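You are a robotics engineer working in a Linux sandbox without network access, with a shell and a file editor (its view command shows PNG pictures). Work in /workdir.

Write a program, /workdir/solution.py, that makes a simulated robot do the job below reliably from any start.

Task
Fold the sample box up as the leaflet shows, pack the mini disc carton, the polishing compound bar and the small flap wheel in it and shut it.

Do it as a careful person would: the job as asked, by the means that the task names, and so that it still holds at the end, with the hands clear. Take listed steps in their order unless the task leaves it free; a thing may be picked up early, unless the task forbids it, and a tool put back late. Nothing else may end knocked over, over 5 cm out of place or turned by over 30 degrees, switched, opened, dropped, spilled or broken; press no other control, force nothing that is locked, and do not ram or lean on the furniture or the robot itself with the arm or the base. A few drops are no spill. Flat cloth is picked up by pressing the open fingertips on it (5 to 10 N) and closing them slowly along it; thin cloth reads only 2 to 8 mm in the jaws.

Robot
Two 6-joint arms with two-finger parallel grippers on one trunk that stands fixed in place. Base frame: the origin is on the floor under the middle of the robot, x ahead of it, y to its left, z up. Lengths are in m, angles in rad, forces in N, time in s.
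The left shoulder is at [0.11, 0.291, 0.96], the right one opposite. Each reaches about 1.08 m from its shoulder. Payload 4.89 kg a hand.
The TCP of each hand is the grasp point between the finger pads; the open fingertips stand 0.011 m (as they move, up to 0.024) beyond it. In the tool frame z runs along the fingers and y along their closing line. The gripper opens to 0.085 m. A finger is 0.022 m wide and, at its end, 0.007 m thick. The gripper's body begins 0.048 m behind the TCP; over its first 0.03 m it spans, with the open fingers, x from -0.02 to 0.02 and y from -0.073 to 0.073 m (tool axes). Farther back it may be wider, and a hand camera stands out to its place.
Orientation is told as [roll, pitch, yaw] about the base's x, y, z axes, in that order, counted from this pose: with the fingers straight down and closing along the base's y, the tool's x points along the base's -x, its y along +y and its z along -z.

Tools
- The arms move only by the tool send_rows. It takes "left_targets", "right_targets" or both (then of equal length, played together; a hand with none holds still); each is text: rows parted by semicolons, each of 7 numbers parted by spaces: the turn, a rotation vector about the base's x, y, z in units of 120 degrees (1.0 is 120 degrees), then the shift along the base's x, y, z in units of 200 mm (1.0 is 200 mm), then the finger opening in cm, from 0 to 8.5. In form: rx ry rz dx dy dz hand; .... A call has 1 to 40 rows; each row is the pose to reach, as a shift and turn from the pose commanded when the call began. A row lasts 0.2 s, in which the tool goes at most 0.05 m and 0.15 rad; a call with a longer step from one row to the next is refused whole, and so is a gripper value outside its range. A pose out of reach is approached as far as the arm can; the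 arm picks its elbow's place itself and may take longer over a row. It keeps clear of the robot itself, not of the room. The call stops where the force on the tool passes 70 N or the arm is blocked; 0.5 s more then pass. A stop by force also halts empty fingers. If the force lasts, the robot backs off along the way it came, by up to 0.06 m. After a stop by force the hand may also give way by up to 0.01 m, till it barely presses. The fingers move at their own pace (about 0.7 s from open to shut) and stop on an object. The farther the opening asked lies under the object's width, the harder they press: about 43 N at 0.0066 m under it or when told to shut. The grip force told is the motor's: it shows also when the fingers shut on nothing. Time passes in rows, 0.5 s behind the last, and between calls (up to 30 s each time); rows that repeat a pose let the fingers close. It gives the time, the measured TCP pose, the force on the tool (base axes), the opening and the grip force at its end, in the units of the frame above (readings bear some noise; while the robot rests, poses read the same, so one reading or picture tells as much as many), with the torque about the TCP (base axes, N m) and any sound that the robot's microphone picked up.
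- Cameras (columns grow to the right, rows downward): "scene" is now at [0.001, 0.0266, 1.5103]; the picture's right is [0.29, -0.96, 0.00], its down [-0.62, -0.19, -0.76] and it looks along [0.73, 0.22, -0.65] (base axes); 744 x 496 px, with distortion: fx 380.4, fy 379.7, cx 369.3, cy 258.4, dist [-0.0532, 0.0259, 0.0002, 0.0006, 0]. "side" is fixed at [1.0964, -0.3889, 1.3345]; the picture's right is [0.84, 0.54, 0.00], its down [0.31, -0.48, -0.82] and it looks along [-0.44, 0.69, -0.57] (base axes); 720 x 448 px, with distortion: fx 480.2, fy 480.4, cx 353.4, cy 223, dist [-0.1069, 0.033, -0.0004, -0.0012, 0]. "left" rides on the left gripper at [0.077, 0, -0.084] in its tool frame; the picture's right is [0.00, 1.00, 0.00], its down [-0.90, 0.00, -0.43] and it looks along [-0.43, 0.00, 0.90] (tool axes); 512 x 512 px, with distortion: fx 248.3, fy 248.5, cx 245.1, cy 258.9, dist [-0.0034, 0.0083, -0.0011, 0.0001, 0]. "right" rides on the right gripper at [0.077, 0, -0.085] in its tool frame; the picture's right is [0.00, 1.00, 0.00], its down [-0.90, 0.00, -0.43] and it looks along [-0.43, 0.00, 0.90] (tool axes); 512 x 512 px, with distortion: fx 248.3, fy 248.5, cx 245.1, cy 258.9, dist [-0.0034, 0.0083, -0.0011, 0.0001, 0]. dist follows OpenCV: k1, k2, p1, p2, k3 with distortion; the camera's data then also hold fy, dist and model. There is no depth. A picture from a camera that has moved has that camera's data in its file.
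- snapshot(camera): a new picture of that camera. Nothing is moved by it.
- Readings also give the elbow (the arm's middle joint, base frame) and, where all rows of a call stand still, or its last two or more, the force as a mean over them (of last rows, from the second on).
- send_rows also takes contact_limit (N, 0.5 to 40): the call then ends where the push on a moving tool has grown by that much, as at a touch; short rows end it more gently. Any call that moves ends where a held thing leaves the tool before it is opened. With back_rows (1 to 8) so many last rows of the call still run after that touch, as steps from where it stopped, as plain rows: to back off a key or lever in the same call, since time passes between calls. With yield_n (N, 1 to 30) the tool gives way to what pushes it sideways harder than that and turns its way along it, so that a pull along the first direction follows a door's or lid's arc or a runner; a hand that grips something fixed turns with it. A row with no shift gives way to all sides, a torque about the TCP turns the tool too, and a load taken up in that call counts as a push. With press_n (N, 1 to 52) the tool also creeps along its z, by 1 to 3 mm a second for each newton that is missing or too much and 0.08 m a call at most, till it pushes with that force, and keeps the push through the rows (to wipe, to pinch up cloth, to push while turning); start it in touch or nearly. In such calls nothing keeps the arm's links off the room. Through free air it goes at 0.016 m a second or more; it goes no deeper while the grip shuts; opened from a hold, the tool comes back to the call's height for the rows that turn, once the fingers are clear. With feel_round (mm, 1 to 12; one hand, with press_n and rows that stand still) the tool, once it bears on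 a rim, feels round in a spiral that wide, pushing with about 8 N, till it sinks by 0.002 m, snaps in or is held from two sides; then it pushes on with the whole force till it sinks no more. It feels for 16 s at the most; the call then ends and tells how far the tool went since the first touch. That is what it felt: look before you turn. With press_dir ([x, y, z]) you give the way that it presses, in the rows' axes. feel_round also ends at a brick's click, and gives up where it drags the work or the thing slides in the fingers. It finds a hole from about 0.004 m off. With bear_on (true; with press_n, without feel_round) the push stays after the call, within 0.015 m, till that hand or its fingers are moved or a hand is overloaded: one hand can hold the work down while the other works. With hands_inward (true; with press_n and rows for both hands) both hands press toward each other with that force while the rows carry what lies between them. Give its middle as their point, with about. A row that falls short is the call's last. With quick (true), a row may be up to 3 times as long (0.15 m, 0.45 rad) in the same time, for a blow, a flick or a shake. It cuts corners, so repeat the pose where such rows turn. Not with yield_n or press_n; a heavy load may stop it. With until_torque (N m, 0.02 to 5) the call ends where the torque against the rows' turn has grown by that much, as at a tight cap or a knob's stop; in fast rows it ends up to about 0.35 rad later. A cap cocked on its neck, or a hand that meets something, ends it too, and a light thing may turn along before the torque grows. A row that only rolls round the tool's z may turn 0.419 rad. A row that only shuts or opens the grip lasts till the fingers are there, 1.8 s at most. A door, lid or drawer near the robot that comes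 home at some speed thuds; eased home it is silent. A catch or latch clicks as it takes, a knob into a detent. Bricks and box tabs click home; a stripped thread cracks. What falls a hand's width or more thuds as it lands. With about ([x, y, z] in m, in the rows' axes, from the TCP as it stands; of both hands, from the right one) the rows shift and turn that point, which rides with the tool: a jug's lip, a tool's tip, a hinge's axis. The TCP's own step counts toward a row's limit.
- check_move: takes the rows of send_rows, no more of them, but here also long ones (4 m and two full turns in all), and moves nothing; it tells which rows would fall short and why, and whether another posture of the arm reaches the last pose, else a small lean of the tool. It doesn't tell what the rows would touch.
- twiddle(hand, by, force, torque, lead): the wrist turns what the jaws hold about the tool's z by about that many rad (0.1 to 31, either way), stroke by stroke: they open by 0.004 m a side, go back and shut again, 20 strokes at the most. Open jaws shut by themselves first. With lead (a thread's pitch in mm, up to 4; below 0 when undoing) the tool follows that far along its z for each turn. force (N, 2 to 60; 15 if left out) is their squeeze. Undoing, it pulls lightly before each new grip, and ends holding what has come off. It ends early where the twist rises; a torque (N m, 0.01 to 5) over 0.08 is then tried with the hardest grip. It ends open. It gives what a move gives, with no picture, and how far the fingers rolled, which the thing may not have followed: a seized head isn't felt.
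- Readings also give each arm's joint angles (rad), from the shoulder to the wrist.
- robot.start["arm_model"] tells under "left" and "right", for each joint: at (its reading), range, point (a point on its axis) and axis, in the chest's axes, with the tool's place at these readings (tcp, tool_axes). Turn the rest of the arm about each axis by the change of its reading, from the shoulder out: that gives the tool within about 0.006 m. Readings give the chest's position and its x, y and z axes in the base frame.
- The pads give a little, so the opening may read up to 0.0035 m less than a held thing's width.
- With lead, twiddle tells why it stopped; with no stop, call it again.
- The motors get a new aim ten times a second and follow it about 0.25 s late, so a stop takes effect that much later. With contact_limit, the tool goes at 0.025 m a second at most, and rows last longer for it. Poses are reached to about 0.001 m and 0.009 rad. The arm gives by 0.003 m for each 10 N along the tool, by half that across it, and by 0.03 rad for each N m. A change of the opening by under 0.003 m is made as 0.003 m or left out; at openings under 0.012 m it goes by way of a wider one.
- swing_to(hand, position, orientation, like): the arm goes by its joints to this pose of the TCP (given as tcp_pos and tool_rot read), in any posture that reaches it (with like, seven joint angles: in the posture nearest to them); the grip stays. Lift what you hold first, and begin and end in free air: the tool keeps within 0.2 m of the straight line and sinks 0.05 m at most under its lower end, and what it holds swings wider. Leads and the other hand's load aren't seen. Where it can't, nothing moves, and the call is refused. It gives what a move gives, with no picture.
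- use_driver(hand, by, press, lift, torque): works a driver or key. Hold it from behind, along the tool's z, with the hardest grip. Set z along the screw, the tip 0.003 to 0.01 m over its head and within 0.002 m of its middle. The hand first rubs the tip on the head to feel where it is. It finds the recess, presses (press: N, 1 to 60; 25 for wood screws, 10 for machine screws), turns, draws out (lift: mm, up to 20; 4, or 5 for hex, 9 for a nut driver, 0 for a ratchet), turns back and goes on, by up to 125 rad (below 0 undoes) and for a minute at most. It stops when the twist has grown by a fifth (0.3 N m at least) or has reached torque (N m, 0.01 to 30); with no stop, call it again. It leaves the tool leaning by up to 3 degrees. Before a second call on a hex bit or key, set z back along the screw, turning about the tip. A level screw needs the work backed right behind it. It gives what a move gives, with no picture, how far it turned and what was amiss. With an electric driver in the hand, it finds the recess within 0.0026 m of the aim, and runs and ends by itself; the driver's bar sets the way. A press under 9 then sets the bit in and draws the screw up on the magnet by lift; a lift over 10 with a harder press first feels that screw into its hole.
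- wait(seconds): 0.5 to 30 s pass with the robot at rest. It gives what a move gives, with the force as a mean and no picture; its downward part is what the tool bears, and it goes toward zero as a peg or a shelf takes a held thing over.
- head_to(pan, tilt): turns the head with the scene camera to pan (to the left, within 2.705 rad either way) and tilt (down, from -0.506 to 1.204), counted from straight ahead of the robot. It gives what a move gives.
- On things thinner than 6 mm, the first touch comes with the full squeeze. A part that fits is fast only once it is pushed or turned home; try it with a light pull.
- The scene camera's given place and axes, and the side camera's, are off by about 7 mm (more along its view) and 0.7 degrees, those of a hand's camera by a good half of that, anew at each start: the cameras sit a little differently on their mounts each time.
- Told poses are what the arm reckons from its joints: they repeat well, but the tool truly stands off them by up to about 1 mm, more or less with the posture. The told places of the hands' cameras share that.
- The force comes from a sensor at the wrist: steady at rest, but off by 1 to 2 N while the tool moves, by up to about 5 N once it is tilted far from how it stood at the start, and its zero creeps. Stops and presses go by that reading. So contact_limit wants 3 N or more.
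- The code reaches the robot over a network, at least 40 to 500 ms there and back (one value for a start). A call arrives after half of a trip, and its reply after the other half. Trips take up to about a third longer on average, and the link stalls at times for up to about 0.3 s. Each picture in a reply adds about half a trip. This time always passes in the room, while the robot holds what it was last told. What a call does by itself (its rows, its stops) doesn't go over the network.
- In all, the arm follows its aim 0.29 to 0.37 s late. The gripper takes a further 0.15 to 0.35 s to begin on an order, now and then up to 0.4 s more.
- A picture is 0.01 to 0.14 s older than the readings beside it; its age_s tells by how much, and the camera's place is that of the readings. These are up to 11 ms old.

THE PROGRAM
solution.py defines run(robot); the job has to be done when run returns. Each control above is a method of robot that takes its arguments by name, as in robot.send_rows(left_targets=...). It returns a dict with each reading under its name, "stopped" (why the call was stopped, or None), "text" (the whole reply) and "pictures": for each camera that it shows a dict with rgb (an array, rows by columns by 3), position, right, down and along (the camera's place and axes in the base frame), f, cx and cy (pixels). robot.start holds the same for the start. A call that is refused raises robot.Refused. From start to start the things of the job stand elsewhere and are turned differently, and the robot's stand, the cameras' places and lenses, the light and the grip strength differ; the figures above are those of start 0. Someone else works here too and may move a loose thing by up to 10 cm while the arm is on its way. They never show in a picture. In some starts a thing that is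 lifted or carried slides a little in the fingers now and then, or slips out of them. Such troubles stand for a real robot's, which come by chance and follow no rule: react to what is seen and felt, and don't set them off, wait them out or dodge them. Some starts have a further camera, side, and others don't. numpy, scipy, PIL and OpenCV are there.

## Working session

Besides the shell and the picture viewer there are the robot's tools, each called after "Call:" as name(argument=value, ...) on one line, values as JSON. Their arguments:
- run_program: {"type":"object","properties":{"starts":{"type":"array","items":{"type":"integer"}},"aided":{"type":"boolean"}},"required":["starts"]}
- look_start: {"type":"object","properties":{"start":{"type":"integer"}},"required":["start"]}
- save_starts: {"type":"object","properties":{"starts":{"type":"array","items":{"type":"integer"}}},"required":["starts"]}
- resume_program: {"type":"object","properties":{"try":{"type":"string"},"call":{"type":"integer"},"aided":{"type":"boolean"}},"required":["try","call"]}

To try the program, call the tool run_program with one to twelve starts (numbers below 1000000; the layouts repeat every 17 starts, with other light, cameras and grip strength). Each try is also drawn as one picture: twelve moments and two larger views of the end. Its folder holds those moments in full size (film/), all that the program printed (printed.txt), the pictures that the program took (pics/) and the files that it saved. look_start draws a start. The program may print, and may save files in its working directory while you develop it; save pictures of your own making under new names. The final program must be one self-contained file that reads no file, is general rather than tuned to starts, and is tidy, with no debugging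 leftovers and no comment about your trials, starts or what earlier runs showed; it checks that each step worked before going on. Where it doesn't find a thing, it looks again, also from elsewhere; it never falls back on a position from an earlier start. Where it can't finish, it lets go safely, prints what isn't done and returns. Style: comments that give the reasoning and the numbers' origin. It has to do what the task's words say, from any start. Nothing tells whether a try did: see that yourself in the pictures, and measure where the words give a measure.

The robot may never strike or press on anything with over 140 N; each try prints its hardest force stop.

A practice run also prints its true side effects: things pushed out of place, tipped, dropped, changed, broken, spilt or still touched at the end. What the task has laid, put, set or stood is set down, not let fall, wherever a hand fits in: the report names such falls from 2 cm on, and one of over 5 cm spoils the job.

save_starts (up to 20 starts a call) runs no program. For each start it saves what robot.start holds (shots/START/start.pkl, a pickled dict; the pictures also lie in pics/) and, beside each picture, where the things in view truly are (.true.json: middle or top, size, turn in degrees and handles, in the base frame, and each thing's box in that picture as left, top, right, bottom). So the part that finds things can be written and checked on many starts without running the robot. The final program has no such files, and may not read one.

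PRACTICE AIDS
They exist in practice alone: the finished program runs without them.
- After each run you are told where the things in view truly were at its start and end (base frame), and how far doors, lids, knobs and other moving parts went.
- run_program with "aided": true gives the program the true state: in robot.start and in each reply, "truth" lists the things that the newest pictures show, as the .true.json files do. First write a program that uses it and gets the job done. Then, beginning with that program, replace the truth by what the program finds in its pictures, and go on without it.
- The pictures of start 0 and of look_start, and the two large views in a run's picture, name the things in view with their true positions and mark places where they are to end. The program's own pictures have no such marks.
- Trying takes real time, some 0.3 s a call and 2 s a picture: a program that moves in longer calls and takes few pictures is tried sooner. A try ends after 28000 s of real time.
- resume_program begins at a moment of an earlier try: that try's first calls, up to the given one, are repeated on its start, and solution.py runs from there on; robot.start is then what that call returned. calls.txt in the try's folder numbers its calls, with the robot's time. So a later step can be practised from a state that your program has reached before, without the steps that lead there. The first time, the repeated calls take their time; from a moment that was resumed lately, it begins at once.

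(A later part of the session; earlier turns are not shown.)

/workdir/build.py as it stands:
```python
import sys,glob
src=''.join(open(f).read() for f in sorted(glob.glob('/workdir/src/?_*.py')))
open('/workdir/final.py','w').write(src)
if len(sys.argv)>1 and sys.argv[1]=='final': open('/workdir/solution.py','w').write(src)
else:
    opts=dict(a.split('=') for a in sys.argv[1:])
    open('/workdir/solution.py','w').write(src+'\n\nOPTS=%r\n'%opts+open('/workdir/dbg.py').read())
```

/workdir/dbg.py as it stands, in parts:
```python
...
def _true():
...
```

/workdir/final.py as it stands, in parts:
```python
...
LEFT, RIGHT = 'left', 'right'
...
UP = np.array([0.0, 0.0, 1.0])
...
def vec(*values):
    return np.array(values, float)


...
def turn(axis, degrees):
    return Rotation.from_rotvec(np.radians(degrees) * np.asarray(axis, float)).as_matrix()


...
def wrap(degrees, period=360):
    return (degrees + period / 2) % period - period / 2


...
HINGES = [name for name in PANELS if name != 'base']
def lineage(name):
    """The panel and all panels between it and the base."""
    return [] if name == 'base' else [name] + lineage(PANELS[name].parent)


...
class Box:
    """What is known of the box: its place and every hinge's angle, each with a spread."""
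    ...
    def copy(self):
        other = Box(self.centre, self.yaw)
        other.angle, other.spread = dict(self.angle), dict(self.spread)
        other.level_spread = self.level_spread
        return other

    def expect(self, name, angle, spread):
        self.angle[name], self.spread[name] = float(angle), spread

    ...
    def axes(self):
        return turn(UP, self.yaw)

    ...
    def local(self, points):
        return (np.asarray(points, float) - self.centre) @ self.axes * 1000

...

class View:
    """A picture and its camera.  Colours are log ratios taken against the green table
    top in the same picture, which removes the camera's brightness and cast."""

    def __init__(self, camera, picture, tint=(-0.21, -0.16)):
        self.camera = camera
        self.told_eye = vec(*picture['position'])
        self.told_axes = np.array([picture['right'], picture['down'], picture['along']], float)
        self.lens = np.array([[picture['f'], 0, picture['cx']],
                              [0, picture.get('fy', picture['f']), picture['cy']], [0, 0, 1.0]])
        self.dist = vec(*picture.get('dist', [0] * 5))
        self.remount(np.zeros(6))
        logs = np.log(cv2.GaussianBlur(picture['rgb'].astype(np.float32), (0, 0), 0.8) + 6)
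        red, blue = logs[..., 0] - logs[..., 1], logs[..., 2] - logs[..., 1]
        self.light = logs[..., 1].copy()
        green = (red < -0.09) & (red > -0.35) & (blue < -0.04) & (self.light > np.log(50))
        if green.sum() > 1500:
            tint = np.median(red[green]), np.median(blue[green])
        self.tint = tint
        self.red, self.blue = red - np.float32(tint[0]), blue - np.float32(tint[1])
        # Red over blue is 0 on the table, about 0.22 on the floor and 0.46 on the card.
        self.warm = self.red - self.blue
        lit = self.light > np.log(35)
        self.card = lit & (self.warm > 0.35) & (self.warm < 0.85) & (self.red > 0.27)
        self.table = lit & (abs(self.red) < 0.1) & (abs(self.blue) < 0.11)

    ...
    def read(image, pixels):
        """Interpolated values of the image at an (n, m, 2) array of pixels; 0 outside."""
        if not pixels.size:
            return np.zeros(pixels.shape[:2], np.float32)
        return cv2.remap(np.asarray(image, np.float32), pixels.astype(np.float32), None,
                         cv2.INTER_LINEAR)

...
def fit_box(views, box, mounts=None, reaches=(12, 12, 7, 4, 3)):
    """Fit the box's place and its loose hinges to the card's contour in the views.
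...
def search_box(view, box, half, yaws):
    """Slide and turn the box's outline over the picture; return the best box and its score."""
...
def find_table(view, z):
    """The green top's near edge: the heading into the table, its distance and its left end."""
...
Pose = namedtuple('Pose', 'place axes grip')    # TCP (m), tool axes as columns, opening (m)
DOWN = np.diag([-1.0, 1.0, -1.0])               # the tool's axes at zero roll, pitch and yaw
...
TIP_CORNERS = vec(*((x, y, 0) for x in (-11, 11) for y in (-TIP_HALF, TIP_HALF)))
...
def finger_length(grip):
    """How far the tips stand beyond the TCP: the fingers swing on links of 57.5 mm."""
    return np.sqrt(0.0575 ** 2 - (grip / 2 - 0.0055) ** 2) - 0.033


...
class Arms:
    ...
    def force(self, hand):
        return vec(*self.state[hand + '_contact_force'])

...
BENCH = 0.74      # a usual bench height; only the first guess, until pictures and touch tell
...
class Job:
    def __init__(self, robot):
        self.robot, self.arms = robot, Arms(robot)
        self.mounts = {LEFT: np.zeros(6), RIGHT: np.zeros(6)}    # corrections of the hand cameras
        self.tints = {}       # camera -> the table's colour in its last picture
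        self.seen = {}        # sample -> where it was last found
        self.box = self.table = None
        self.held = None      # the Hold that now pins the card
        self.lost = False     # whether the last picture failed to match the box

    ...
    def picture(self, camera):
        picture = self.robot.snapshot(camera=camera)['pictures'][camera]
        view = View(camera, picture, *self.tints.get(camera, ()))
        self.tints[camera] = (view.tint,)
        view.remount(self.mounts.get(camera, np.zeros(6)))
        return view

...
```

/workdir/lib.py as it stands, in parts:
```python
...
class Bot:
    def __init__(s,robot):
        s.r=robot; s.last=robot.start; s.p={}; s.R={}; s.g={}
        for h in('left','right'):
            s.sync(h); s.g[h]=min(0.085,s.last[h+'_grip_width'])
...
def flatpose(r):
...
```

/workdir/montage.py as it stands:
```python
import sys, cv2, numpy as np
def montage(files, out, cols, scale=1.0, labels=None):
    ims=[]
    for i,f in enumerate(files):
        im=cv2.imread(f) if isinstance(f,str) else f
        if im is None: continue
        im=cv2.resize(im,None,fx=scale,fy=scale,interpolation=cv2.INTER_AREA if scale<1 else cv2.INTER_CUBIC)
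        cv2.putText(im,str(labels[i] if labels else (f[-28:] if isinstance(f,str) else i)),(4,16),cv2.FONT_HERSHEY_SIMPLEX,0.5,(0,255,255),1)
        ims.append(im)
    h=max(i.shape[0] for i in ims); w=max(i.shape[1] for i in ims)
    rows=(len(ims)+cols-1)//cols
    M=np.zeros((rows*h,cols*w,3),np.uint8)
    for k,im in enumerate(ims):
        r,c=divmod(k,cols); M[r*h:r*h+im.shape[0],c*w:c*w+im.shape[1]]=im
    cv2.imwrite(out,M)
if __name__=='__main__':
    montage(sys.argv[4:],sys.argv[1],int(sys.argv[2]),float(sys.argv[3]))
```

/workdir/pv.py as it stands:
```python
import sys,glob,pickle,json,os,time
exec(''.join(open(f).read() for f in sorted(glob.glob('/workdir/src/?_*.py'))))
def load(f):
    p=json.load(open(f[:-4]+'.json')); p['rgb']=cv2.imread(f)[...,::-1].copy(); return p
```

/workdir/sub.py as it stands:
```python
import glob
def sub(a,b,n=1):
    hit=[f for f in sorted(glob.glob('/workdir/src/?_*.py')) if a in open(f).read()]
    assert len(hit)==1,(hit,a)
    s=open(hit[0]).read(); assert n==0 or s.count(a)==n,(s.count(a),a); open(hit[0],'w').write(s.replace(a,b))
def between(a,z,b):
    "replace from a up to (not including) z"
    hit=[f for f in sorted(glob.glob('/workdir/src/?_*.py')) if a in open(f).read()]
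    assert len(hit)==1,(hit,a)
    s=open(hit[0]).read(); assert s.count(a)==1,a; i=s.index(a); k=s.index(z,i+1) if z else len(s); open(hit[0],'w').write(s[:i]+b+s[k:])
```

```bash
cd /workdir; cat > e1.py <<'E'
from sub import sub,between
sub('''class View:
    """A picture''','''def table_tint(red, blue):
    """The green top's colour among these log ratios, in a picture that also shows card.

    A camera's cast shifts all colours alike, by up to about 0.15.  So the top is the common
    greenish colour that has another common one, the card's, 0.33 redder and 0.13 less blue.
    """
    reds, blues = np.arange(-0.4, 0.36, 0.01), np.arange(-0.46, 0.06, 0.01)
    counts = cv2.GaussianBlur(np.histogram2d(red, blue, (reds, blues))[0], (0, 0), 1.5)
    paired = counts[:-33, 13:] * counts[33:, :-13]
    row, column = np.unravel_index(paired.argmax(), paired.shape)
    return reds[row] + 0.005, blues[column + 13] + 0.005


class View:
    """A picture''')
sub("def __init__(self, camera, picture, tint=(-0.21, -0.16)):","def __init__(self, camera, picture, tint=None):")
sub("""        green = (red < -0.09) & (red > -0.35) & (blue < -0.04) & (self.light > np.log(50))
""","""        bright = self.light > np.log(50)
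        tint = tint or table_tint(red[bright], blue[bright])
        # Glare and shade change the top's colour by a few hundredths from picture to picture.
        green = bright & (abs(red - tint[0]) < 0.08) & (abs(blue - tint[1]) < 0.08)
""")
sub("""        view = View(camera, picture, *self.tints.get(camera, ()))
        self.tints[camera] = (view.tint,)
""","""        view = View(camera, picture, self.tints.get(camera))
        if min(view.card.mean(), view.table.mean()) > 0.05:
            self.tints.setdefault(camera, view.tint)
""")
sub("# camera -> the table's colour in its last picture","# camera -> the table's colour, once seen beside much card")
E
python3 e1.py; cat > tfb.py <<'E'
exec(open('/workdir/pv.py').read())
from lib import flatpose
from multiprocessing import Pool
def things(i):
    T={}
    for f in glob.glob(f'shots/{i}/pics/*.true.json'):
        d=json.load(open(f))
        for t in (d if isinstance(d,list) else d['things']): T[t['name']]=t
    return T
def one(i):
    cv2.setNumThreads(1)
    st=pickle.load(open(f'shots/{i}/start.pkl','rb')); c,y=flatpose({'truth':list(things(i).values())})
    v=View('scene',st['pictures']['scene']); tb=find_table(v,BENCH)
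    if not tb: return i,'no table'
    guess = Box(turn(UP, tb.yaw) @ vec(tb.edge + 0.25, 0, BENCH), 0)
    box, score = search_box(v, guess, 0.7, np.arange(0, 360, 6)); box,a=fit_box([v],box)
    return i,'L%d tint %s tb %.1f %.3f %.2f sc %.2f ag %.2f err %s %.1f'%(i%17,np.round(v.tint,2),*tb,score,a,np.round((box.centre-c)[:2]*1000),wrap(box.yaw-np.degrees(y)))
ids=sorted(map(int,os.listdir('shots')),key=lambda i:(i%17,i))
with Pool(4) as p:
    for r in p.map(one,ids): print(*r)
E
nproc; time python3 tfb.py
```

```text
2
0 L0 tint [-0.19 -0.15] tb 45.0 0.583 0.25 sc 0.86 ag 0.64 err [13. 17.] -0.1
204 L0 tint [-0.14 -0.16] tb 45.0 0.552 0.29 sc 0.90 ag 0.99 err [ -4. -20.] 0.5
221 L0 tint [-0.22 -0.1 ] tb 44.5 0.560 0.20 sc 0.89 ag 0.99 err [-12.   3.] -0.2
238 L0 tint [-0.23 -0.09] tb 45.0 0.559 0.23 sc 0.91 ag 0.99 err [-10.   1.] 0.5
255 L0 tint [-0.22 -0.11] tb 45.0 0.566 0.10 sc 0.90 ag 0.98 err [-3.  3.] 0.3
1 L1 tint [-0.2  -0.15] tb 0.0 0.560 0.44 sc 0.86 ag 1.00 err [-1.  0.] 0.6
205 L1 tint [-0.22 -0.13] tb 0.0 0.555 0.46 sc 0.91 ag 1.00 err [-5.  9.] 0.1
222 L1 tint [-0.24 -0.08] tb 0.5 0.568 0.46 sc 0.91 ag 0.67 err [ 9. 13.] 0.8
239 L1 tint [-0.19 -0.16] tb 0.0 0.565 0.45 sc 0.92 ag 0.99 err [1. 8.] 0.1
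256 L1 tint [-0.24 -0.06] tb 0.0 0.570 0.44 sc 0.92 ag 0.99 err [ 8. -9.] -0.2
2 L2 tint [-0.22 -0.13] tb 0.0 0.555 0.48 sc 0.87 ag 0.99 err [-6. -7.] 0.2
206 L2 tint [-0.16 -0.19] tb 0.5 0.560 0.48 sc 0.90 ag 0.99 err [-1. -4.] 0.4
223 L2 tint [-0.24 -0.12] tb 0.5 0.567 0.49 sc 0.89 ag 0.99 err [4. 8.] 0.3
240 L2 tint [-0.25 -0.09] tb 0.0 0.575 0.50 sc 0.89 ag 0.80 err [15. -5.] 0.4
257 L2 tint [-0.25 -0.08] tb 1.0 0.560 0.50 sc 0.92 ag 0.83 err [ 1. 14.] 1.3
3 L3 tint [-0.22 -0.1 ] tb -1.0 0.565 0.49 sc 0.79 ag 0.99 err [  1. -22.] -0.6
207 L3 tint [-0.25 -0.08] tb -0.5 0.559 0.51 sc 0.85 ag 0.96 err [-3. -2.] 0.2
224 L3 tint [-0.22 -0.14] tb -0.5 0.567 0.51 sc 0.87 ag 0.98 err [ 5. -7.] -0.2
241 L3 tint [-0.27 -0.1 ] tb -0.5 0.559 0.52 sc 0.83 ag 0.79 err [-3.  1.] -0.2
258 L3 tint [-0.23 -0.11] tb 0.0 0.575 0.49 sc 0.87 ag 0.72 err [ 14. -13.] -0.3
4 L4 tint [-0.19 -0.15] tb 0.0 0.565 0.49 sc 0.91 ag 0.99 err [ 3. -0.] 0.2
208 L4 tint [-0.21 -0.14] tb 1.0 0.555 0.48 sc 0.89 ag 0.98 err [-5. -1.] 1.2
225 L4 tint [-0.19 -0.14] tb -0.5 0.568 0.52 sc 0.90 ag 0.79 err [ 5. 10.] -0.2
242 L4 tint [-0.22 -0.11] tb 0.5 0.580 0.50 sc 0.90 ag 0.73 err [19.  4.] 0.7
5 L5 tint [-0.21 -0.1 ] tb 0.5 0.627 0.57 sc 0.87 ag 0.57 err [20. 19.] 0.3
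209 L5 tint [-0.26 -0.08] tb 1.0 0.607 0.56 sc 0.86 ag 0.82 err [ 1. 17.] 1.0
226 L5 tint [-0.23 -0.08] tb 0.0 0.605 0.57 sc 0.84 ag 0.99 err [-8. 19.] 0.1
243 L5 tint [-0.22 -0.11] tb -0.5 0.606 0.59 sc 0.91 ag 0.99 err [-6. 28.] -0.6
6 L6 tint [-0.2  -0.14] tb 0.5 0.620 0.51 sc 0.85 ag 0.63 err [ 8. -2.] 0.6
210 L6 tint [-0.21 -0.16] tb -0.5 0.620 0.50 sc 0.85 ag 0.82 err [ 10. -18.] -0.0
227 L6 tint [-0.23 -0.13] tb 0.0 0.620 0.49 sc 0.88 ag 0.98 err [ 7. -2.] 0.7
244 L6 tint [-0.2  -0.17] tb -1.0 0.613 0.51 sc 0.86 ag 0.78 err [ 0. -8.] -0.2
7 L7 tint [-0.22 -0.15] tb 45.5 0.558 0.31 sc 0.92 ag 0.99 err [-14.   9.] 0.6
211 L7 tint [-0.21 -0.16] tb 45.0 0.569 0.29 sc 0.93 ag 0.99 err [ 8. -2.] 0.2
228 L7 tint [-0.27 -0.1 ] tb 45.0 0.562 0.13 sc 0.93 ag 0.99 err [  4. -10.] 0.5
245 L7 tint [-0.18 -0.18] tb 44.5 0.581 0.25 sc 0.93 ag 0.84 err [10. 11.] -0.4
8 L8 tint [-0.19 -0.13] tb 0.5 0.555 0.50 sc 0.90 ag 0.96 err [-5.  8.] 0.9
212 L8 tint [-0.21 -0.1 ] tb -0.5 0.562 0.50 sc 0.90 ag 0.98 err [-1. -6.] -0.2
229 L8 tint [-0.23 -0.1 ] tb -0.5 0.573 0.51 sc 0.90 ag 0.98 err [12.  2.] 0.1
246 L8 tint [-0.21 -0.12] tb 0.0 0.570 0.50 sc 0.89 ag 0.62 err [ 9. -1.] 0.1
9 L9 tint [-0.21 -0.14] tb 0.5 0.571 0.49 sc 0.90 ag 0.57 err [10. -4.] 0.5
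111 L9 tint [-0.35 -0.05] tb 0.0 0.570 0.48 sc 0.91 ag 0.82 err [ 11. -10.] 0.2
213 L9 tint [-0.22 -0.14] tb -0.5 0.540 0.51 sc 0.86 ag 0.89 err [-28.   9.] -0.7
230 L9 tint [-0.21 -0.15] tb 0.0 0.565 0.48 sc 0.91 ag 0.96 err [  0. -11.] 0.2
247 L9 tint [-0.22 -0.14] tb 0.5 0.553 0.49 sc 0.92 ag 0.94 err [-6.  3.] 0.4
10 L10 tint [-0.22 -0.11] tb 44.5 0.603 0.25 sc 0.89 ag 0.99 err [-11.  -8.] -0.1
214 L10 tint [-0.2  -0.18] tb 44.0 0.605 0.11 sc 0.85 ag 0.99 err [ -4. -20.] -0.2
231 L10 tint [-0.21 -0.13] tb 45.5 0.617 0.24 sc 0.90 ag 0.95 err [-4. 12.] 0.4
248 L10 tint [-0.28 -0.07] tb 45.0 0.608 0.23 sc 0.90 ag 0.98 err [-16.   3.] 0.7
11 L11 tint [-0.24 -0.1 ] tb 0.0 0.575 0.54 sc 0.91 ag 0.66 err [ 15. -12.] 0.0
215 L11 tint [-0.22 -0.14] tb 0.5 0.548 0.52 sc 0.82 ag 0.99 err [-16. -12.] 0.8
232 L11 tint [-0.22 -0.16] tb -0.5 0.576 0.57 sc 0.92 ag 0.53 err [17.  7.] -0.7
249 L11 tint [-0.17 -0.19] tb -0.5 0.562 0.56 sc 0.92 ag 0.99 err [-0.  3.] -0.1
12 L12 tint [-0.15 -0.19] tb -1.0 0.568 0.58 sc 0.91 ag 0.99 err [ 5. 12.] -0.5
216 L12 tint [-0.21 -0.11] tb -0.5 0.569 0.60 sc 0.92 ag 0.67 err [ 8. 22.] -0.3
233 L12 tint [-0.24 -0.08] tb 0.5 0.554 0.54 sc 0.92 ag 0.99 err [-8.  3.] 0.7
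250 L12 tint [-0.23 -0.14] tb -0.5 0.584 0.57 sc 0.90 ag 0.40 err [22.  4.] -0.5
13 L13 tint [-0.28 -0.1 ] tb 0.0 0.575 0.55 sc 0.90 ag 0.80 err [14.  5.] 0.2
200 L13 tint [-0.23 -0.11] tb -0.5 0.559 0.54 sc 0.90 ag 0.99 err [ -3. -13.] -0.6
217 L13 tint [-0.21 -0.14] tb -0.5 0.557 0.57 sc 0.89 ag 0.88 err [-4.  5.] 0.0
234 L13 tint [-0.22 -0.14] tb 0.5 0.570 0.55 sc 0.89 ag 0.99 err [10.  6.] 0.3
251 L13 tint [-0.17 -0.18] tb 0.0 0.575 0.58 sc 0.89 ag 0.58 err [14. 27.] 0.5
14 L14 tint [-0.25 -0.11] tb -0.5 0.558 0.51 sc 0.93 ag 1.00 err [-5.  6.] -0.5
201 L14 tint [-0.31 -0.08] tb -0.5 0.570 0.50 sc 0.93 ag 0.80 err [ 9. -9.] -0.4
218 L14 tint [-0.14 -0.21] tb -1.0 0.564 0.51 sc 0.92 ag 0.99 err [-1. -8.] -0.5
235 L14 tint [-0.24 -0.12] tb 0.5 0.560 0.47 sc 0.94 ag 1.00 err [ -1. -14.] 0.4
252 L14 tint [-0.24 -0.13] tb 0.0 0.585 0.49 sc 0.93 ag 0.84 err [ 26. -10.] 0.2
15 L15 tint [-0.23 -0.12] tb -1.0 0.569 0.53 sc 0.90 ag 0.70 err [5. 9.] -0.7
202 L15 tint [-0.2  -0.13] tb -0.5 0.583 0.51 sc 0.89 ag 0.75 err [20. -1.] -0.2
219 L15 tint [-0.21 -0.14] tb 0.5 0.558 0.47 sc 0.89 ag 0.99 err [ -3. -13.] 0.7
236 L15 tint [-0.13 -0.19] tb 1.0 0.557 0.47 sc 0.90 ag 0.97 err [-3. -6.] 1.3
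253 L15 tint [-0.19 -0.15] tb 0.0 0.565 0.50 sc 0.89 ag 0.82 err [2. 2.] 0.3
16 L16 tint [-0.25 -0.11] tb 0.0 0.610 0.54 sc 0.86 ag 0.71 err [-5. -5.] 0.8
203 L16 tint [-0.19 -0.1 ] tb -0.5 0.596 0.57 sc 0.87 ag 0.87 err [-15.  10.] -0.3
220 L16 tint [-0.25 -0.07] tb 0.5 0.614 0.56 sc 0.88 ag 0.73 err [ 3. 14.] 1.0
237 L16 tint [-0.18 -0.21] tb 0.0 0.610 0.57 sc 0.87 ag 0.58 err [-0. 13.] 0.6
254 L16 tint [-0.19 -0.15] tb -0.5 0.636 0.55 sc 0.84 ag 0.55 err [ 25. -15.] 0.5
real	0m31.254s
user	0m48.606s
sys	0m3.911s
```

```bash
cd /workdir; python3 - <<'E'
exec(open('/workdir/pv.py').read())
np.set_printoptions(precision=3,suppress=True,linewidth=200)
P='runs/064_start112/pics/'
v=View('scene',load(P+'001_scene.png')); print(find_table(v,0.74))
def full(b):
    for n in HINGES: b.expect(n,90 if 'back wall' not in lineage(n) else 0,1)
    b.expect('near wing',97,2); b.expect('far wing',98,2); b.expect('flap',69,2); return b
for f,lid in (('450_left',0),('470_left',0),('491_left',0),('494_right',0),('540_right',1),('542_right',1),('579_right',1),('581_right',1),('618_right',1)):
    p=load(P+f+'.png'); v=View(f[4:],p); b=full(Box((0.70,0.30,0.74),45))
    if lid: b.expect('back wall',52,3); b.expect('lid',50,3)
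    m,s=search_box(v,b,0.15,45+np.arange(-32,33,4)); b,a=fit_box([v],m)
    print(f,'eye',v.eye,'box',b.centre,round(b.yaw,1),'table frame',b.centre@turn(UP,45),round(s,2),round(a,2))
E
sed -n 430,561p runs/064_start112/calls.txt | awk '{printf "%s:%s:%s ", $1,$2,substr($4,1,4)}'; grep -v "send_rows$\|snapshot$\|wait$" runs/064_start112/calls.txt | head; cat runs/064_start112/printed.txt
```

```text
Table(yaw=np.float64(45.0), edge=np.float64(0.618718433538229), left_end=np.float64(0.11313708498984765))
450_left eye [0.663 0.206 1.015] box [0.702 0.319 0.74 ] 47.5 table frame [ 0.722 -0.271  0.74 ] 0.62 0.88
470_left eye [0.664 0.207 1.014] box [0.702 0.319 0.74 ] 47.4 table frame [ 0.722 -0.271  0.74 ] 0.57 0.87
491_left eye [0.663 0.207 1.015] box [0.703 0.319 0.74 ] 47.5 table frame [ 0.722 -0.272  0.74 ] 0.56 0.88
494_right eye [0.839 0.104 0.952] box [0.704 0.316 0.74 ] 48.0 table frame [ 0.721 -0.274  0.74 ] 0.61 0.97
540_right eye [0.654 0.201 1.014] box [0.713 0.314 0.74 ] 49.3 table frame [ 0.726 -0.282  0.74 ] 0.57 0.66
542_right eye [0.811 0.148 0.95 ] box [0.57  0.429 0.74 ] 51.7 table frame [ 0.706 -0.1    0.74 ] 0.73 0.71
579_right eye [0.655 0.193 1.015] box [0.735 0.301 0.74 ] 44.8 table frame [ 0.732 -0.306  0.74 ] 0.67 0.81
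581_right eye [0.825 0.131 0.949] box [0.733 0.302 0.74 ] 44.9 table frame [ 0.732 -0.304  0.74 ] 0.7 0.99
618_right eye [0.67  0.184 1.015] box [0.753 0.293 0.74 ] 39.4 table frame [ 0.739 -0.325  0.74 ] 0.66 0.62
430:914.3:snap 431:915.5:send 432:916.8:send 433:919.2:send 434:920.7:send 435:922.3:send 436:923.8:send 437:923.9:snap 438:929.1:send 439:931.5:send 440:931.7:snap 441:932.8:send 442:937.6:send 443:940.5:send 444:942.9:send 445:944.8:send 446:947.5:send 447:950.2:send 448:951.5:send 449:953.1:send 450:956.6:send 451:960.2:wait 452:962.5:send 453:963.8:send 454:965.0:send 455:968.7:send 456:971.2:send 457:977.7:send 458:980.0:send 459:981.9:send 460:982.8:send 461:984.0:send 462:986.5:send 463:987.7:send 464:989.6:send 465:990.5:send 466:992.0:send 467:993.0:send 468:994.3:send 469:995.3:send 470:997.1:send 471:998.0:send 472:999.5:send 473:1000.4:send 474:1001.5:send 475:1002.5:send 476:1004.3:send 477:1005.2:send 478:1008.1:send 479:1011.2:send 480:1012.3:send 481:1013.4:send 482:1016.1:send 483:1018.5:send 484:1018.6:snap 485:1022.6:send 486:1022.8:snap 487:1023.9:send 488:1027.0:send 489:1029.5:send 490:1031.6:send 491:1033.4:send 492:1036.1:send 493:1038.6:send 494:1040.9:send 495:1047.1:send 496:1049.0:send 497:1050.9:send 498:1051.8:send 499:1057.1:send 500:1058.2:send 501:1059.3:send 502:1061.0:send 503:1061.9:send 504:1063.5:send 505:1064.8:send 506:1065.9:send 507:1066.9:send 508:1068.6:send 509:1069.5:send 510:1071.6:send 511:1072.9:send 512:1074.0:send 513:1075.0:send 514:1076.7:send 515:1077.6:send 516:1079.6:send 517:1082.7:send 518:1083.8:send 519:1084.9:send 520:1087.7:send 521:1090.2:send 522:1090.3:snap 523:1094.1:send 524:1094.2:snap 525:1095.3:send 526:1099.2:send 527:1102.0:send 528:1104.1:send 529:1106.0:send 530:1108.7:send 531:1111.5:send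 532:1113.9:send 533:1120.1:send 534:1122.1:send 535:1124.0:send 536:1124.9:send 537:1130.2:send 538:1131.7:send 539:1132.8:send 540:1134.6:send 541:1135.5:send 542:1137.1:send 543:1138.4:send 544:1139.7:send 545:1140.7:send 546:1142.5:send 547:1143.5:send 548:1145.4:send 549:1146.5:send 550:1147.7:send 551:1148.6:send 552:1150.3:send 553:1151.2:send 554:1153.0:send 555:1156.1:send 556:1157.2:send 557:1158.5:send 558:1161.2:send 559:1163.5:send 560:1163.6:snap 561:1168.8:send Stopped: the lid does not stay shut.
Not done: shutting the lid.
```

```bash
cd /workdir; python3 dry.py 214 228 255 231 248 10; python3 - <<'E'
import cv2
from montage import montage
montage(['runs/064_start112/pics/001_scene.png','shots/10/pics/000_scene.png','runs/064_start112/pics/005_left.png','runs/064_start112/pics/109_left.png'],'v/a.png',2,0.85)
E
ls runs/064_start112/film; head -20 runs/061_start10/log.txt
```

```text
start 214    mini disc ('left', 15, 0)    polishing ('left', 15, 0)    small fla ('left', 22, 0)
  shut/raise_lid/hold/sight                               slack 0.001r   
  shut/raise_lid/hold                                     slack 0.002r   
  shut/tuck_lid                                           slack 0.004r   
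start 228    mini disc ('right', 22, 0)    polishing None    polishing ('left', 15, 0)    small fla None    small fla ('left', 22, 0)
start 255    mini disc ('left', 22, 0)    polishing ('left', 22, -5)    small fla ('right', 22, 0)
start 231    mini disc ('left', 15, 0)    polishing ('left', 15, 0)    small fla ('left', 22, 0)
  fold_front/tuck_front                                   slack 0.002r   
  fold_front/tuck_front/route                             slack 0.003r   
  fold_front                                              slack -0.003r   
  fold_front/stand_by/route far back ear                  slack -0.003r   
  shut/raise_lid/hold/sight                               slack -0.010r   
  shut/raise_lid/hold                                     slack -0.009r   
  shut/raise_lid/hold/press                               slack -0.002r   
  shut/tuck_lid                                           slack -0.005r   
  shut/tuck_lid/stand_by/route                            slack -0.004r   
start 248    mini disc ('left', 15, 0)    polishing ('left', 15, 0)    small fla ('left', 22, 0)
  shut/raise_lid/hold/sight                               slack 0.002r   
  shut/raise_lid/hold                                     slack 0.003r   
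start 10    mini disc ('left', 15, 0)    polishing ('left', 15, 0)    small fla ('left', 22, 0)
00_0s.png
01_33s.png
02_82s.png
03_121s.png
04_173s.png
05_283s.png
06_402s.png
07_620s.png
08_725s.png
09_850s.png
10_1049s.png
11_1169s.png
#0 0s == STEP 0 find_blank
#1 0s find_blank ->   err [-12.3, 6.2, 0.0] -0.1 y21.0 |  
#1 0s == STEP 1 place_blank
#4 7s overview ->   err [-5.8, -2.0, 0.0] -0.2 y21.0 |  
#4 7s refine_table ->  44.5 0.603 0.25 err [-5.8, -2.0, 0.0] -0.2 y21.0 |  
#6 10s look left ->   err [-6.3, 1.7, 0.0] -0.2 y21.0 |  
#11 20s touch left 0.021 -> -0.0004667  err [-6.3, 1.7, 0.0] -0.2 y21.0 |  
#13 25s touch right 0.0039 -> 0.0007203  err [-6.3, 1.6, -0.5] -0.1 y21.0 |  
#18 37s drag ->   err [-34.4, 25.0, -0.5] -8.4 y5.9 |  
#20 40s overview ->   err [-4.5, -2.0, -0.5] -0.0 y5.9 |  
#20 40s refine_table ->  44.5 0.603 0.25 err [-4.5, -2.0, -0.5] -0.0 y5.9 |  
#22 43s look left ->   err [-5.8, 0.7, -0.5] -0.0 y5.9 |  
#24 48s touch left 0.0039 -> 0  err [-6.0, 0.7, -0.5] -0.0 y5.9 |  
#26 53s touch right 0.0039 -> 1.707e-05  err [-5.9, 0.7, -0.5] -0.0 y5.9 |  
#31 63s drag ->   err [-16.5, 4.7, -0.5] -3.3 y2.6 |  
#33 66s overview ->   err [-2.8, -3.1, -0.5] -0.1 y2.6 |  
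#33 66s refine_table ->  44.5 0.603 0.25 err [-2.8, -3.1, -0.5] -0.1 y2.6 |  
#35 69s look left ->   err [-5.9, 0.3, -0.5] -0.1 y2.6 |  
#37 73s touch left 0.0039 -> -0.0001  err [-5.8, 0.3, -0.5] -0.0 y2.5 |  
#39 79s touch right 0.0039 -> 1.707e-05  err [-5.9, 0.4, -0.5] -0.1 y2.6 |  
```

View /workdir/v/a.png

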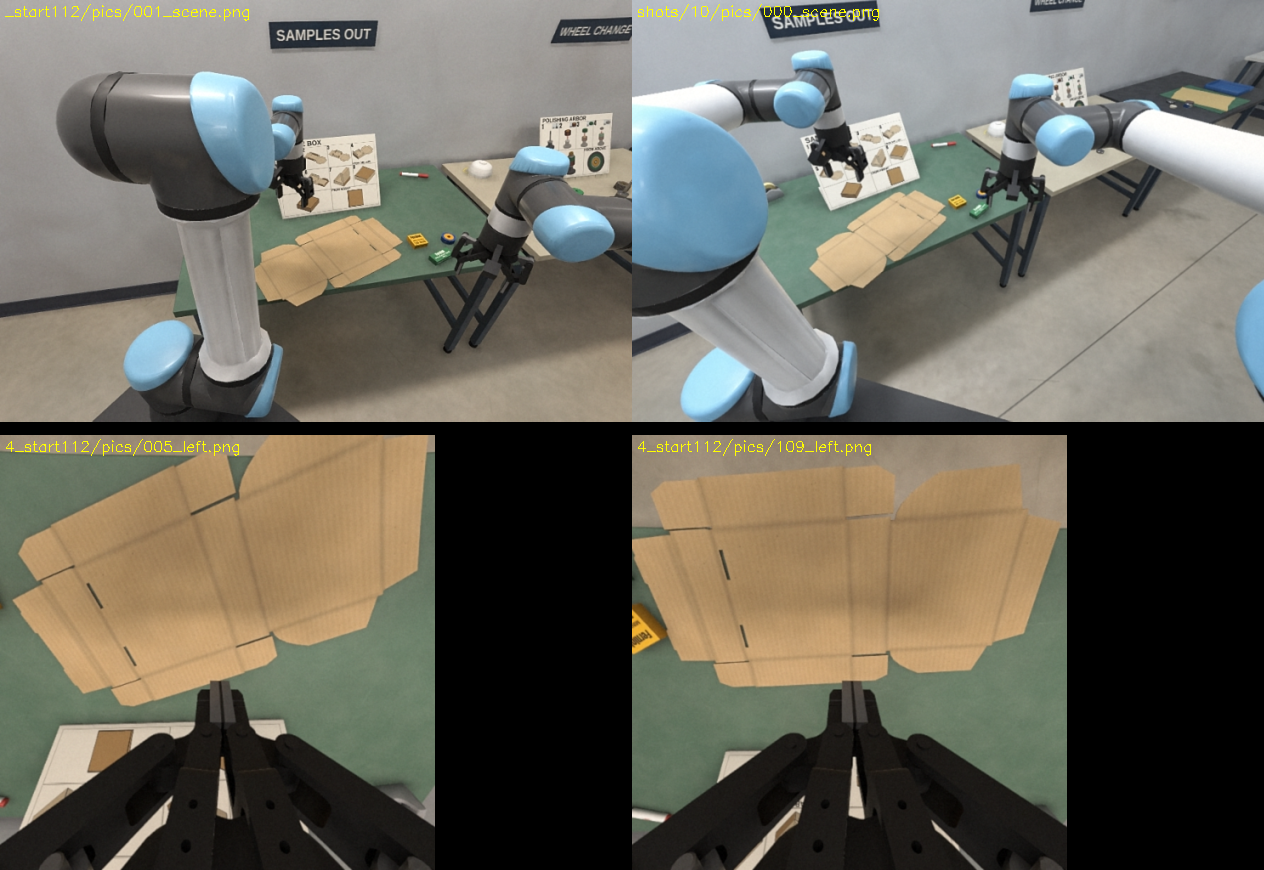

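```bash
cd /workdir; python3 - <<'E'
exec(open('/workdir/pv.py').read())
np.set_printoptions(precision=3,suppress=True,linewidth=220)
for d in sorted(glob.glob('runs/06[01]_start*')+glob.glob('runs/059_start*')):
    try: D=pickle.load(open(d+'/data.pkl','rb'))
    except Exception: continue
    L=open(d+'/log.txt').read().split('\n')
    steps=[int(l.split()[0][1:]) for l in L if '== STEP' in l]
    tb=[l.split('->')[1].split()[:3] for l in L if 'refine_table' in l]
    if not tb: continue
    yaw=45 if float(tb[-1][0])>20 else 0
    out=[]
    for s in steps[2:]+[9999]:
        e=[e for e in D if e['true'] and e['call']<=s][-1]
        c=e['true']['centre']@turn(UP,yaw); out.append('%d,%d,%.0f'%(c[0]*1000,c[1]*1000,e['true']['yaw']-yaw))
    print(d[5:],tb[0][1],tb[-1][1],len(tb),' '.join(out))
E
```

```text
059_start1 0.559 0.559 5 655,58,2 658,61,1 660,60,0 662,57,-0 652,59,1 651,57,1 652,59,1
059_start10 0.603 0.603 4 701,-143,1 705,-142,1 677,-184,-1
059_start17 0.561 0.561 6 646,-181,0 650,-180,0 652,-181,-1 653,-184,-1 649,-182,-0 648,-182,-0 648,-180,-0
059_start24 0.559 0.559 5 653,-184,1 658,-184,1 660,-185,-0 661,-187,-0 654,-187,1 653,-191,2 653,-189,2
059_start3 0.565 0.575 5 657,91,-2 659,94,-2 662,93,-4 664,89,-4 665,103,-0 665,102,-0 665,102,-0
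059_start6 0.620 0.626 5 706,121,-1 709,123,-1 711,122,-2 713,119,-3 714,125,-0 713,124,-0 714,125,-0
061_start10 0.603 0.603 6 700,-143,1 704,-143,1 707,-145,-1 708,-147,-1 695,-144,-0 694,-144,0 695,-144,-0
061_start11 0.575 0.574 5 670,126,1 672,129,1 675,129,1 677,125,0 669,130,1 669,130,1 670,129,1
061_start12 0.568 0.568 3 662,117,-2 664,119,-2 666,119,-2 668,114,-3 676,118,-1 676,118,-1 677,118,-1
061_start14 0.558 0.558 5 654,122,0 657,125,1 660,124,-0 662,121,-1 654,126,1 653,125,1 654,126,0
061_start15 0.570 0.574 7 666,116,-0 669,119,-1 671,119,-1 673,116,-2 664,129,0 664,129,0 664,131,0
061_start16 0.605 0.605 7 697,132,2 699,135,2 701,135,2 703,131,1 699,135,2 698,134,2 699,135,2
061_start19 0.565 0.565 5 657,107,1 660,110,1 661,109,0 663,106,-0 656,110,1 655,109,1 656,111,1
061_start30 0.570 0.574 5 665,120,0 667,123,-0 670,123,-1 672,119,-2 668,128,1 668,128,1 668,128,1
061_start4 0.565 0.565 7 660,114,1 662,116,1 664,117,1 666,114,0 657,110,2 656,109,2 657,111,2
061_start5 0.627 0.626 6 722,138,2 724,141,1 727,140,1 729,137,0 721,133,1 721,132,1 722,134,1
061_start8 0.553 0.553 9 640,116,2 643,119,2 645,119,1 647,115,1 640,117,2 640,115,2 640,118,2
061_start9 0.571 0.571 6 661,111,1 663,113,2 665,113,1 667,109,0 663,110,2 663,108,2 663,109,2
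```

```bash
cd /workdir; ls runs/064_start107/pics/ | grep png | sed -n 34,46p | tr '\n' ' '; P=runs/064_start106/pics; Q=runs/064_start107/pics; F=$(ls $Q/*_right.png | awk -F/ '{n=substr($NF,1,3)+0; if(n>195&&n<228)print}'); echo $F; python3 montage.py v/a.png 3 0.83 $P/205_right.png $P/207_right.png $P/221_right.png $F; grep -h "tuck_front\|front wall\|raise_front\|heard" runs/061_start*/log.txt | cut -c1-130 | head -70
```

```text
186_left.png 192_right.png 208_right.png 210_right.png 224_right.png 236_left.png 242_right.png 255_right.png 260_right.png 266_left.png 279_left.png 281_left.png 294_left.png runs/064_start107/pics/208_right.png runs/064_start107/pics/210_right.png runs/064_start107/pics/224_right.png
#202 464s raise_front ->   err [0.2, 0.4, -0.5] -0.3 y-0.8 | A=52 B=57 C=16 nfe=89 ffe=88 
#203 464s measure right front wall -> 54  err [0.8, -1.4, -0.5] -0.1 y-0.8 |  
#217 492s tuck_front 0 ->   err [0.5, 0.1, -0.5] -0.2 y-0.9 | A=90 B=80 C=99 ffe=90 
#218 492s measure right front wall -> 88.5  err [1.8, -0.2, -0.5] -0.3 y-0.9 |  
#219 496s heard: click, click
#168 386s raise_front ->   err [-2.7, -0.3, -0.9] 0.7 y0.2 | A=52 B=57 C=14 ffe=88 
#169 386s measure right front wall -> 55.5  err [-0.4, -0.2, -0.9] 0.1 y0.2 |  
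#183 413s tuck_front 0 ->   err [-0.5, -1.8, -0.9] 0.0 y0.0 | A=90 B=79 C=100 ffe=90 
#184 413s measure right front wall -> 88.5  err [0.3, -2.2, -0.9] -0.2 y0.0 |  
#186 418s heard: click, click
#168 398s raise_front ->   err [-3.0, -0.7, -1.0] 0.4 y-1.3 | A=51 B=56 C=18 ffe=87 
#169 398s measure right front wall -> 54  err [-0.7, -0.7, -1.0] -0.0 y-1.3 |  
#183 427s tuck_front 0 ->   err [-0.3, 0.3, -1.0] 0.1 y-1.8 | A=90 B=79 C=100 ffe=90 
#184 427s measure right front wall -> 88.5  err [0.0, -1.5, -1.0] -0.4 y-1.8 |  
#186 432s heard: click, click
#168 434s raise_front ->   err [-1.6, -0.4, -1.5] -0.0 y0.2 | A=52 B=57 C=18 nfe=88 ffe=88 
#169 434s measure right front wall -> 54  err [0.1, -1.4, -1.5] -0.2 y0.2 |  
#183 465s heard: click, click
#183 465s tuck_front 0 ->   err [0.1, 1.8, -1.5] 0.1 y-0.2 | A=90 B=80 C=99 nfe=90 ffe=90 
#184 465s measure right front wall -> 88.5  err [1.2, -0.9, -1.5] -0.2 y-0.3 |  
#194 505s raise_front ->   err [-2.3, -2.0, -1.1] 0.3 y-0.2 | A=52 B=57 C=14 ffe=88 
#195 505s measure right front wall -> 54  err [0.5, -2.3, -1.1] 0.4 y-0.2 |  
#209 538s tuck_front 0 ->   err [0.3, 2.3, -1.1] 0.5 y-0.7 | A=90 B=80 C=99 ffe=90 
#210 538s measure right front wall -> 88.5  err [2.4, 1.2, -1.1] 0.2 y-0.7 |  
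#211 542s heard: click, click
#194 455s raise_front ->   err [-0.6, -1.8, -0.5] -0.6 y1.4 | A=52 B=57 C=16 nfe=88 ffe=88 
#195 455s measure right front wall -> 54  err [1.3, -2.7, -0.5] -0.2 y1.4 |  
#209 484s tuck_front 0 ->   err [2.8, 1.9, -0.5] 0.1 y0.6 | A=90 B=80 C=99 nfe=90 
#210 484s measure right front wall -> 88.5  err [3.7, -0.7, -0.5] -0.3 y0.7 |  
#212 489s heard: click, click
#173 452s raise_front ->   err [-1.7, -1.7, -1.0] 0.6 y-0.5 | A=52 B=57 C=16 nfe=88 
#174 452s measure right front wall -> 54  err [0.5, -1.4, -1.0] 0.5 y-0.5 |  
#188 483s tuck_front 0 ->   err [1.3, 2.8, -1.0] 0.8 y-1.1 | A=90 B=80 C=99 
#189 483s measure right front wall -> 88.5  err [3.3, 0.8, -1.0] 0.4 y-1.0 |  
#191 489s heard: click, click
#168 408s raise_front ->   err [-0.4, -2.3, -0.8] -0.2 y-0.5 | A=52 B=57 C=14 nfe=88 ffe=88 
#169 408s measure right front wall -> 54  err [0.8, -2.8, -0.8] -0.2 y-0.5 |  
#183 437s tuck_front 0 ->   err [2.1, 2.0, -0.8] 0.1 y-1.1 | A=90 B=80 C=99 nfe=90 ffe=90 
#184 437s measure right front wall -> 88.5  err [1.8, -0.8, -0.8] -0.3 y-1.1 |  
#194 525s raise_front ->   err [-0.8, -2.8, -0.8] 0.2 y0.2 | A=51 B=57 C=18 
#195 525s measure right front wall -> 54  err [1.3, -2.8, -0.8] 0.5 y0.2 |  
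#209 559s tuck_front 0 ->   err [1.9, 2.0, -0.8] 0.5 y-0.2 | A=90 B=80 C=100 
#210 559s measure right front wall -> 88.5  err [3.6, 0.8, -0.8] 0.1 y-0.2 |  
#212 566s heard: click, click
#181 479s raise_front ->   err [-0.9, -2.5, -1.0] -0.3 y0.2 | A=52 B=58 C=13 nfe=88 ffe=88 
#182 479s measure right front wall -> 54  err [0.2, -3.2, -1.0] 0.1 y0.2 |  
#196 513s tuck_front 0 ->   err [1.6, 1.7, -1.0] 0.1 y-0.3 | A=90 B=80 C=99 ffe=90 
#197 513s measure right front wall -> 88.5  err [2.5, -1.1, -1.0] -0.2 y-0.3 |  
#199 519s heard: click, click
#197 476s raise_front ->   err [-0.3, -0.9, -1.3] 0.0 y0.3 | A=52 B=57 C=15 nfe=88 ffe=88 
#198 476s measure right front wall -> 54  err [1.3, -2.1, -1.3] 0.1 y0.3 |  
#212 506s tuck_front 0 ->   err [1.0, 2.6, -1.3] 0.2 y-0.0 | A=90 B=80 C=99 nfe=90 
#213 506s measure right front wall -> 88.5  err [3.5, 1.1, -1.3] 0.0 y-0.0 |  
#215 512s heard: click, click
#181 423s raise_front ->   err [-2.0, -1.6, -1.4] -0.2 y0.5 | A=51 B=57 C=16 nfe=88 
#182 423s measure right front wall -> 52.5  err [-0.4, -2.2, -1.4] 0.2 y0.5 |  
#196 450s tuck_front 0 ->   err [1.1, 3.1, -1.4] 0.4 y-0.1 | A=90 B=80 C=99 nfe=90 
#197 450s measure right front wall -> 88.5  err [2.5, -0.3, -1.4] -0.0 y-0.1 |  
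#199 455s heard: click, click
```

View /workdir/v/a.png

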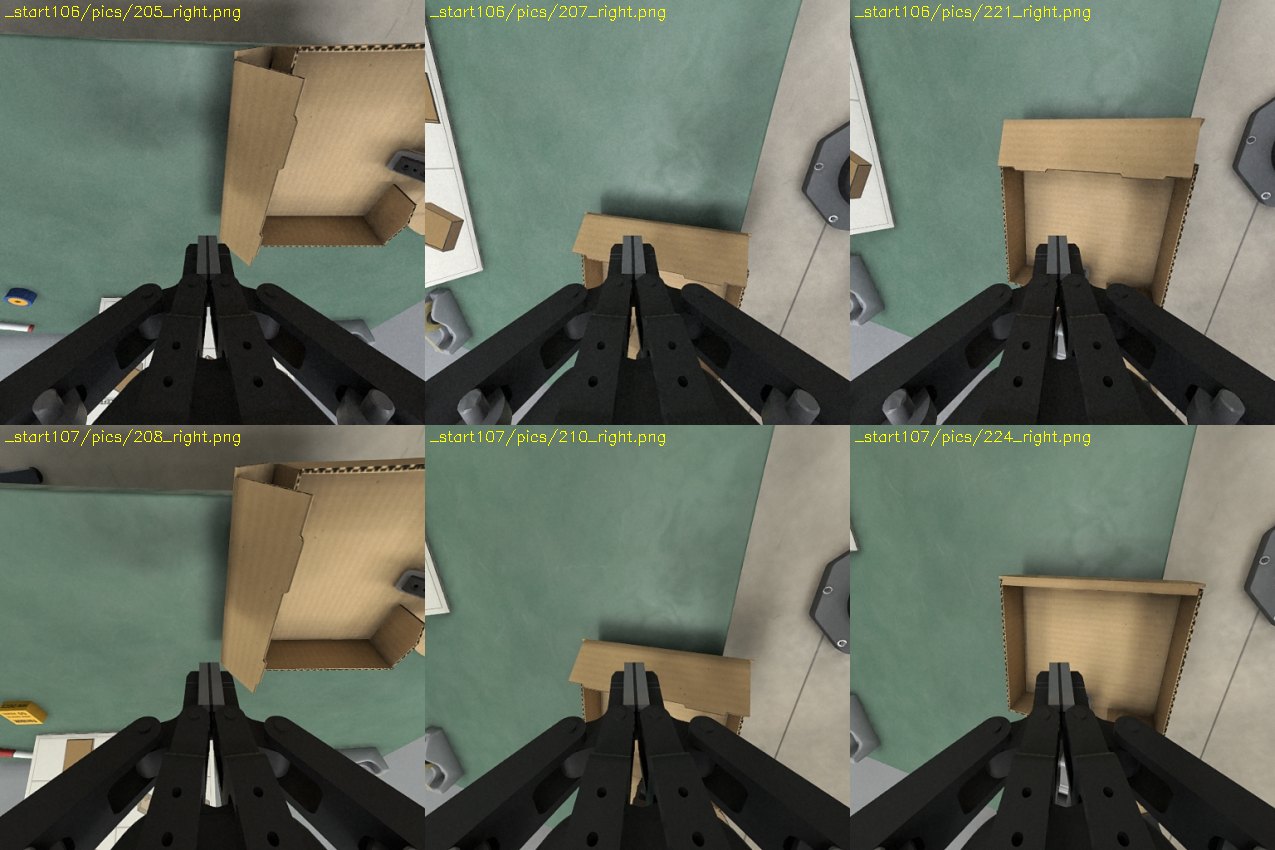

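```bash
cd /workdir; sed -n 1,40p exp.py; cat >> exp.py <<'E'

def replay106(j):
    a=j.arms
    for h in a.aim: a.aim[h]=a.aim[h]._replace(grip=0.0)
    def show(tag):
        for cam in('side','scene','right'):
            try: j.robot.snapshot(camera=cam)
            except Exception: continue
            t=_true()
            if t and np.isfinite(t.angle['inner wall']): break
        t=_true()
        if not t: print(tag,'no truth'); return
        j.box=t.copy()
        pose=Pose(vec(*a.state['right_tcp_pos']),Rotation.from_euler('xyz',a.state['right_tool_rot']).as_matrix()@DOWN,0)
        c=t.local(pose.place+pose.axes[:,2]*finger_length(0))+TIP_CORNERS@(t.axes.T@pose.axes).T
        print(tag,'box',np.round(t.centre*1000,1),round(t.yaw,2),'ABC',[t.angle[n] for n in('front wall','wall top','inner wall','near front ear','far front ear','near side','far side')],'tip x %.1f y %.1f z %.1f'%(c[:,0].mean(),c[:,1].min(),c[:,2].min()),'F',np.round(a.force(RIGHT)@t.axes),np.round(a.force(LEFT)@t.axes),[l for l in a.state['text'].split('\n') if l.startswith('heard')])
    print(a.force(RIGHT))
    show('start')
    for k in range(5):
        cur=a.aim[RIGHT]
        txt=' '.join('%.5f'%v for v in(0,0,0,*(j.box.axes@vec(0,-0.002,0.0002))/0.2,0))
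        a.state=j.robot.send_rows(right_targets=txt); show('push%d'%k)
E
python3 build.py exp=replay106; sed -n 1,200p lib.py | grep -n "def truth" -A8
```

```text
def trace(j,cam='side'):
    mv=Arms.move
    def move(s,paths,*a,**k):
        r=mv(s,paths,*a,**k)
        T=j.robot.truth
        if not all(n in T for n in('lid','lid flap','back wall')): j.robot.snapshot(camera=cam); T=j.robot.truth
        g=lambda n:T.get(n,{}).get('now',np.nan)
        _log(' '.join('%s%s F%s'%(h[0],j.where(h).round(0)[1:],(s.force(h)@j.box.axes).round(0)[1:]) for h in paths),'b%.0f a%.0f f%.0f w%.0f/%.0f'%(g('back wall'),g('lid'),g('lid flap'),g('left lid wing'),g('right lid wing')),'dY%.1f'%j.box.local(T['sample box']['centre'])[1] if 'sample box' in T else '')
        return r
    Arms.move=move
def shut1(j):
    j.seen={CARTON:None}; trace(j); j.shut()
def shut2(j):
    j.seen={CARTON:None}; j.raise_lid(); j.robot.snapshot(camera='side'); trace(j); j.tuck_lid()
    for p,a in(((-60,-20,170),(180,-25,0)),((-20,-120,110),(270,-15,-35)),((-130,-40,60),(180,-50,0))):
        j.travel(RIGHT, drawn_in(RIGHT, j.tip(p, attitude(*a)))); j.look(RIGHT)
    j.arms.wait(20)
def chk(j,hand,poses):
    r=j.robot.check_move(**{hand+'_targets':'; '.join(j.arms.row_text(hand,p) for p in poses)})
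    return r['text'].replace('\n',' | ')
def body1(j):
    j.table=Table(45.0,0.583,0.25); j.box=Box((0,0,0.74),45.0); j.box.centre=j.work_place(); j.park(RIGHT)
    c=j.box.centre.copy(); first=True
    for d in(0,-30,-60):
      j.box.centre=c+j.box.axes@vec(0,d/1000,0)
      for y in(258,225):
        o=[]
        for a in((90,-10,0),(90,0,0),(90,6,0),(270,0,0),(90,0,12),(90,-5,26),(90,0,-10)):
            t=chk(j,LEFT,[j.tip((-141,y,z),attitude(*a)) for z in(130,40,-2)])
            if first: _log(t); first=False
            import re
            s=re.findall(r'short by ([\d.]+) m',t); o.append('%s:%s'%(a,max(s) if s else '-' if 'short' not in t and 'body' not in t else '?'))
        _log(d,y,*o)
def ear1(j):
    j.box.expect('near side',92,2); j.box.expect('far side',93,2)
    j.look(LEFT); trace2(j)
    name='far back ear'; side, end = PANELS[PANELS[name].parent], PANELS[name]
    hinge, outward, inward = side.hinge + end.hinge * vec(0, 1, 0), end.outward, -side.outward
    axes=attitude(150,0,10)
    def at(a, gap=BULGE + 1.9, height=35):
65:def truth(r): return {t['name'].replace('sample box ',''):t for t in r.get('truth',[])}
66-def angles(r): return {n:t['now'] for n,t in truth(r).items() if 'now' in t}
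67-def short(r):
68-    T=truth(r); b=T.get('sample box',{})
69-    return str(b.get('centre'))+' yaw %s tilt %s '%(b.get('yaw'),b.get('tilt'))+' '.join('%s=%.0f'%(''.join(w[0] for w in n.split()) if n!='lid' else 'lid',a) for n,a in sorted(angles(r).items()) if abs(a)>1.5 and not any(k in n for k in HIDE))
70-def flatpose(r):
71-    T=truth(r); A=[(0,0)];B=[T['sample box']['centre'][:2]]
72-    for n,v in PIV.items():
73-        if n in T and all(abs(x)<1 for x in angles(r).values()) or n in T and n in('back wall','left side','right side','front wall'):
```

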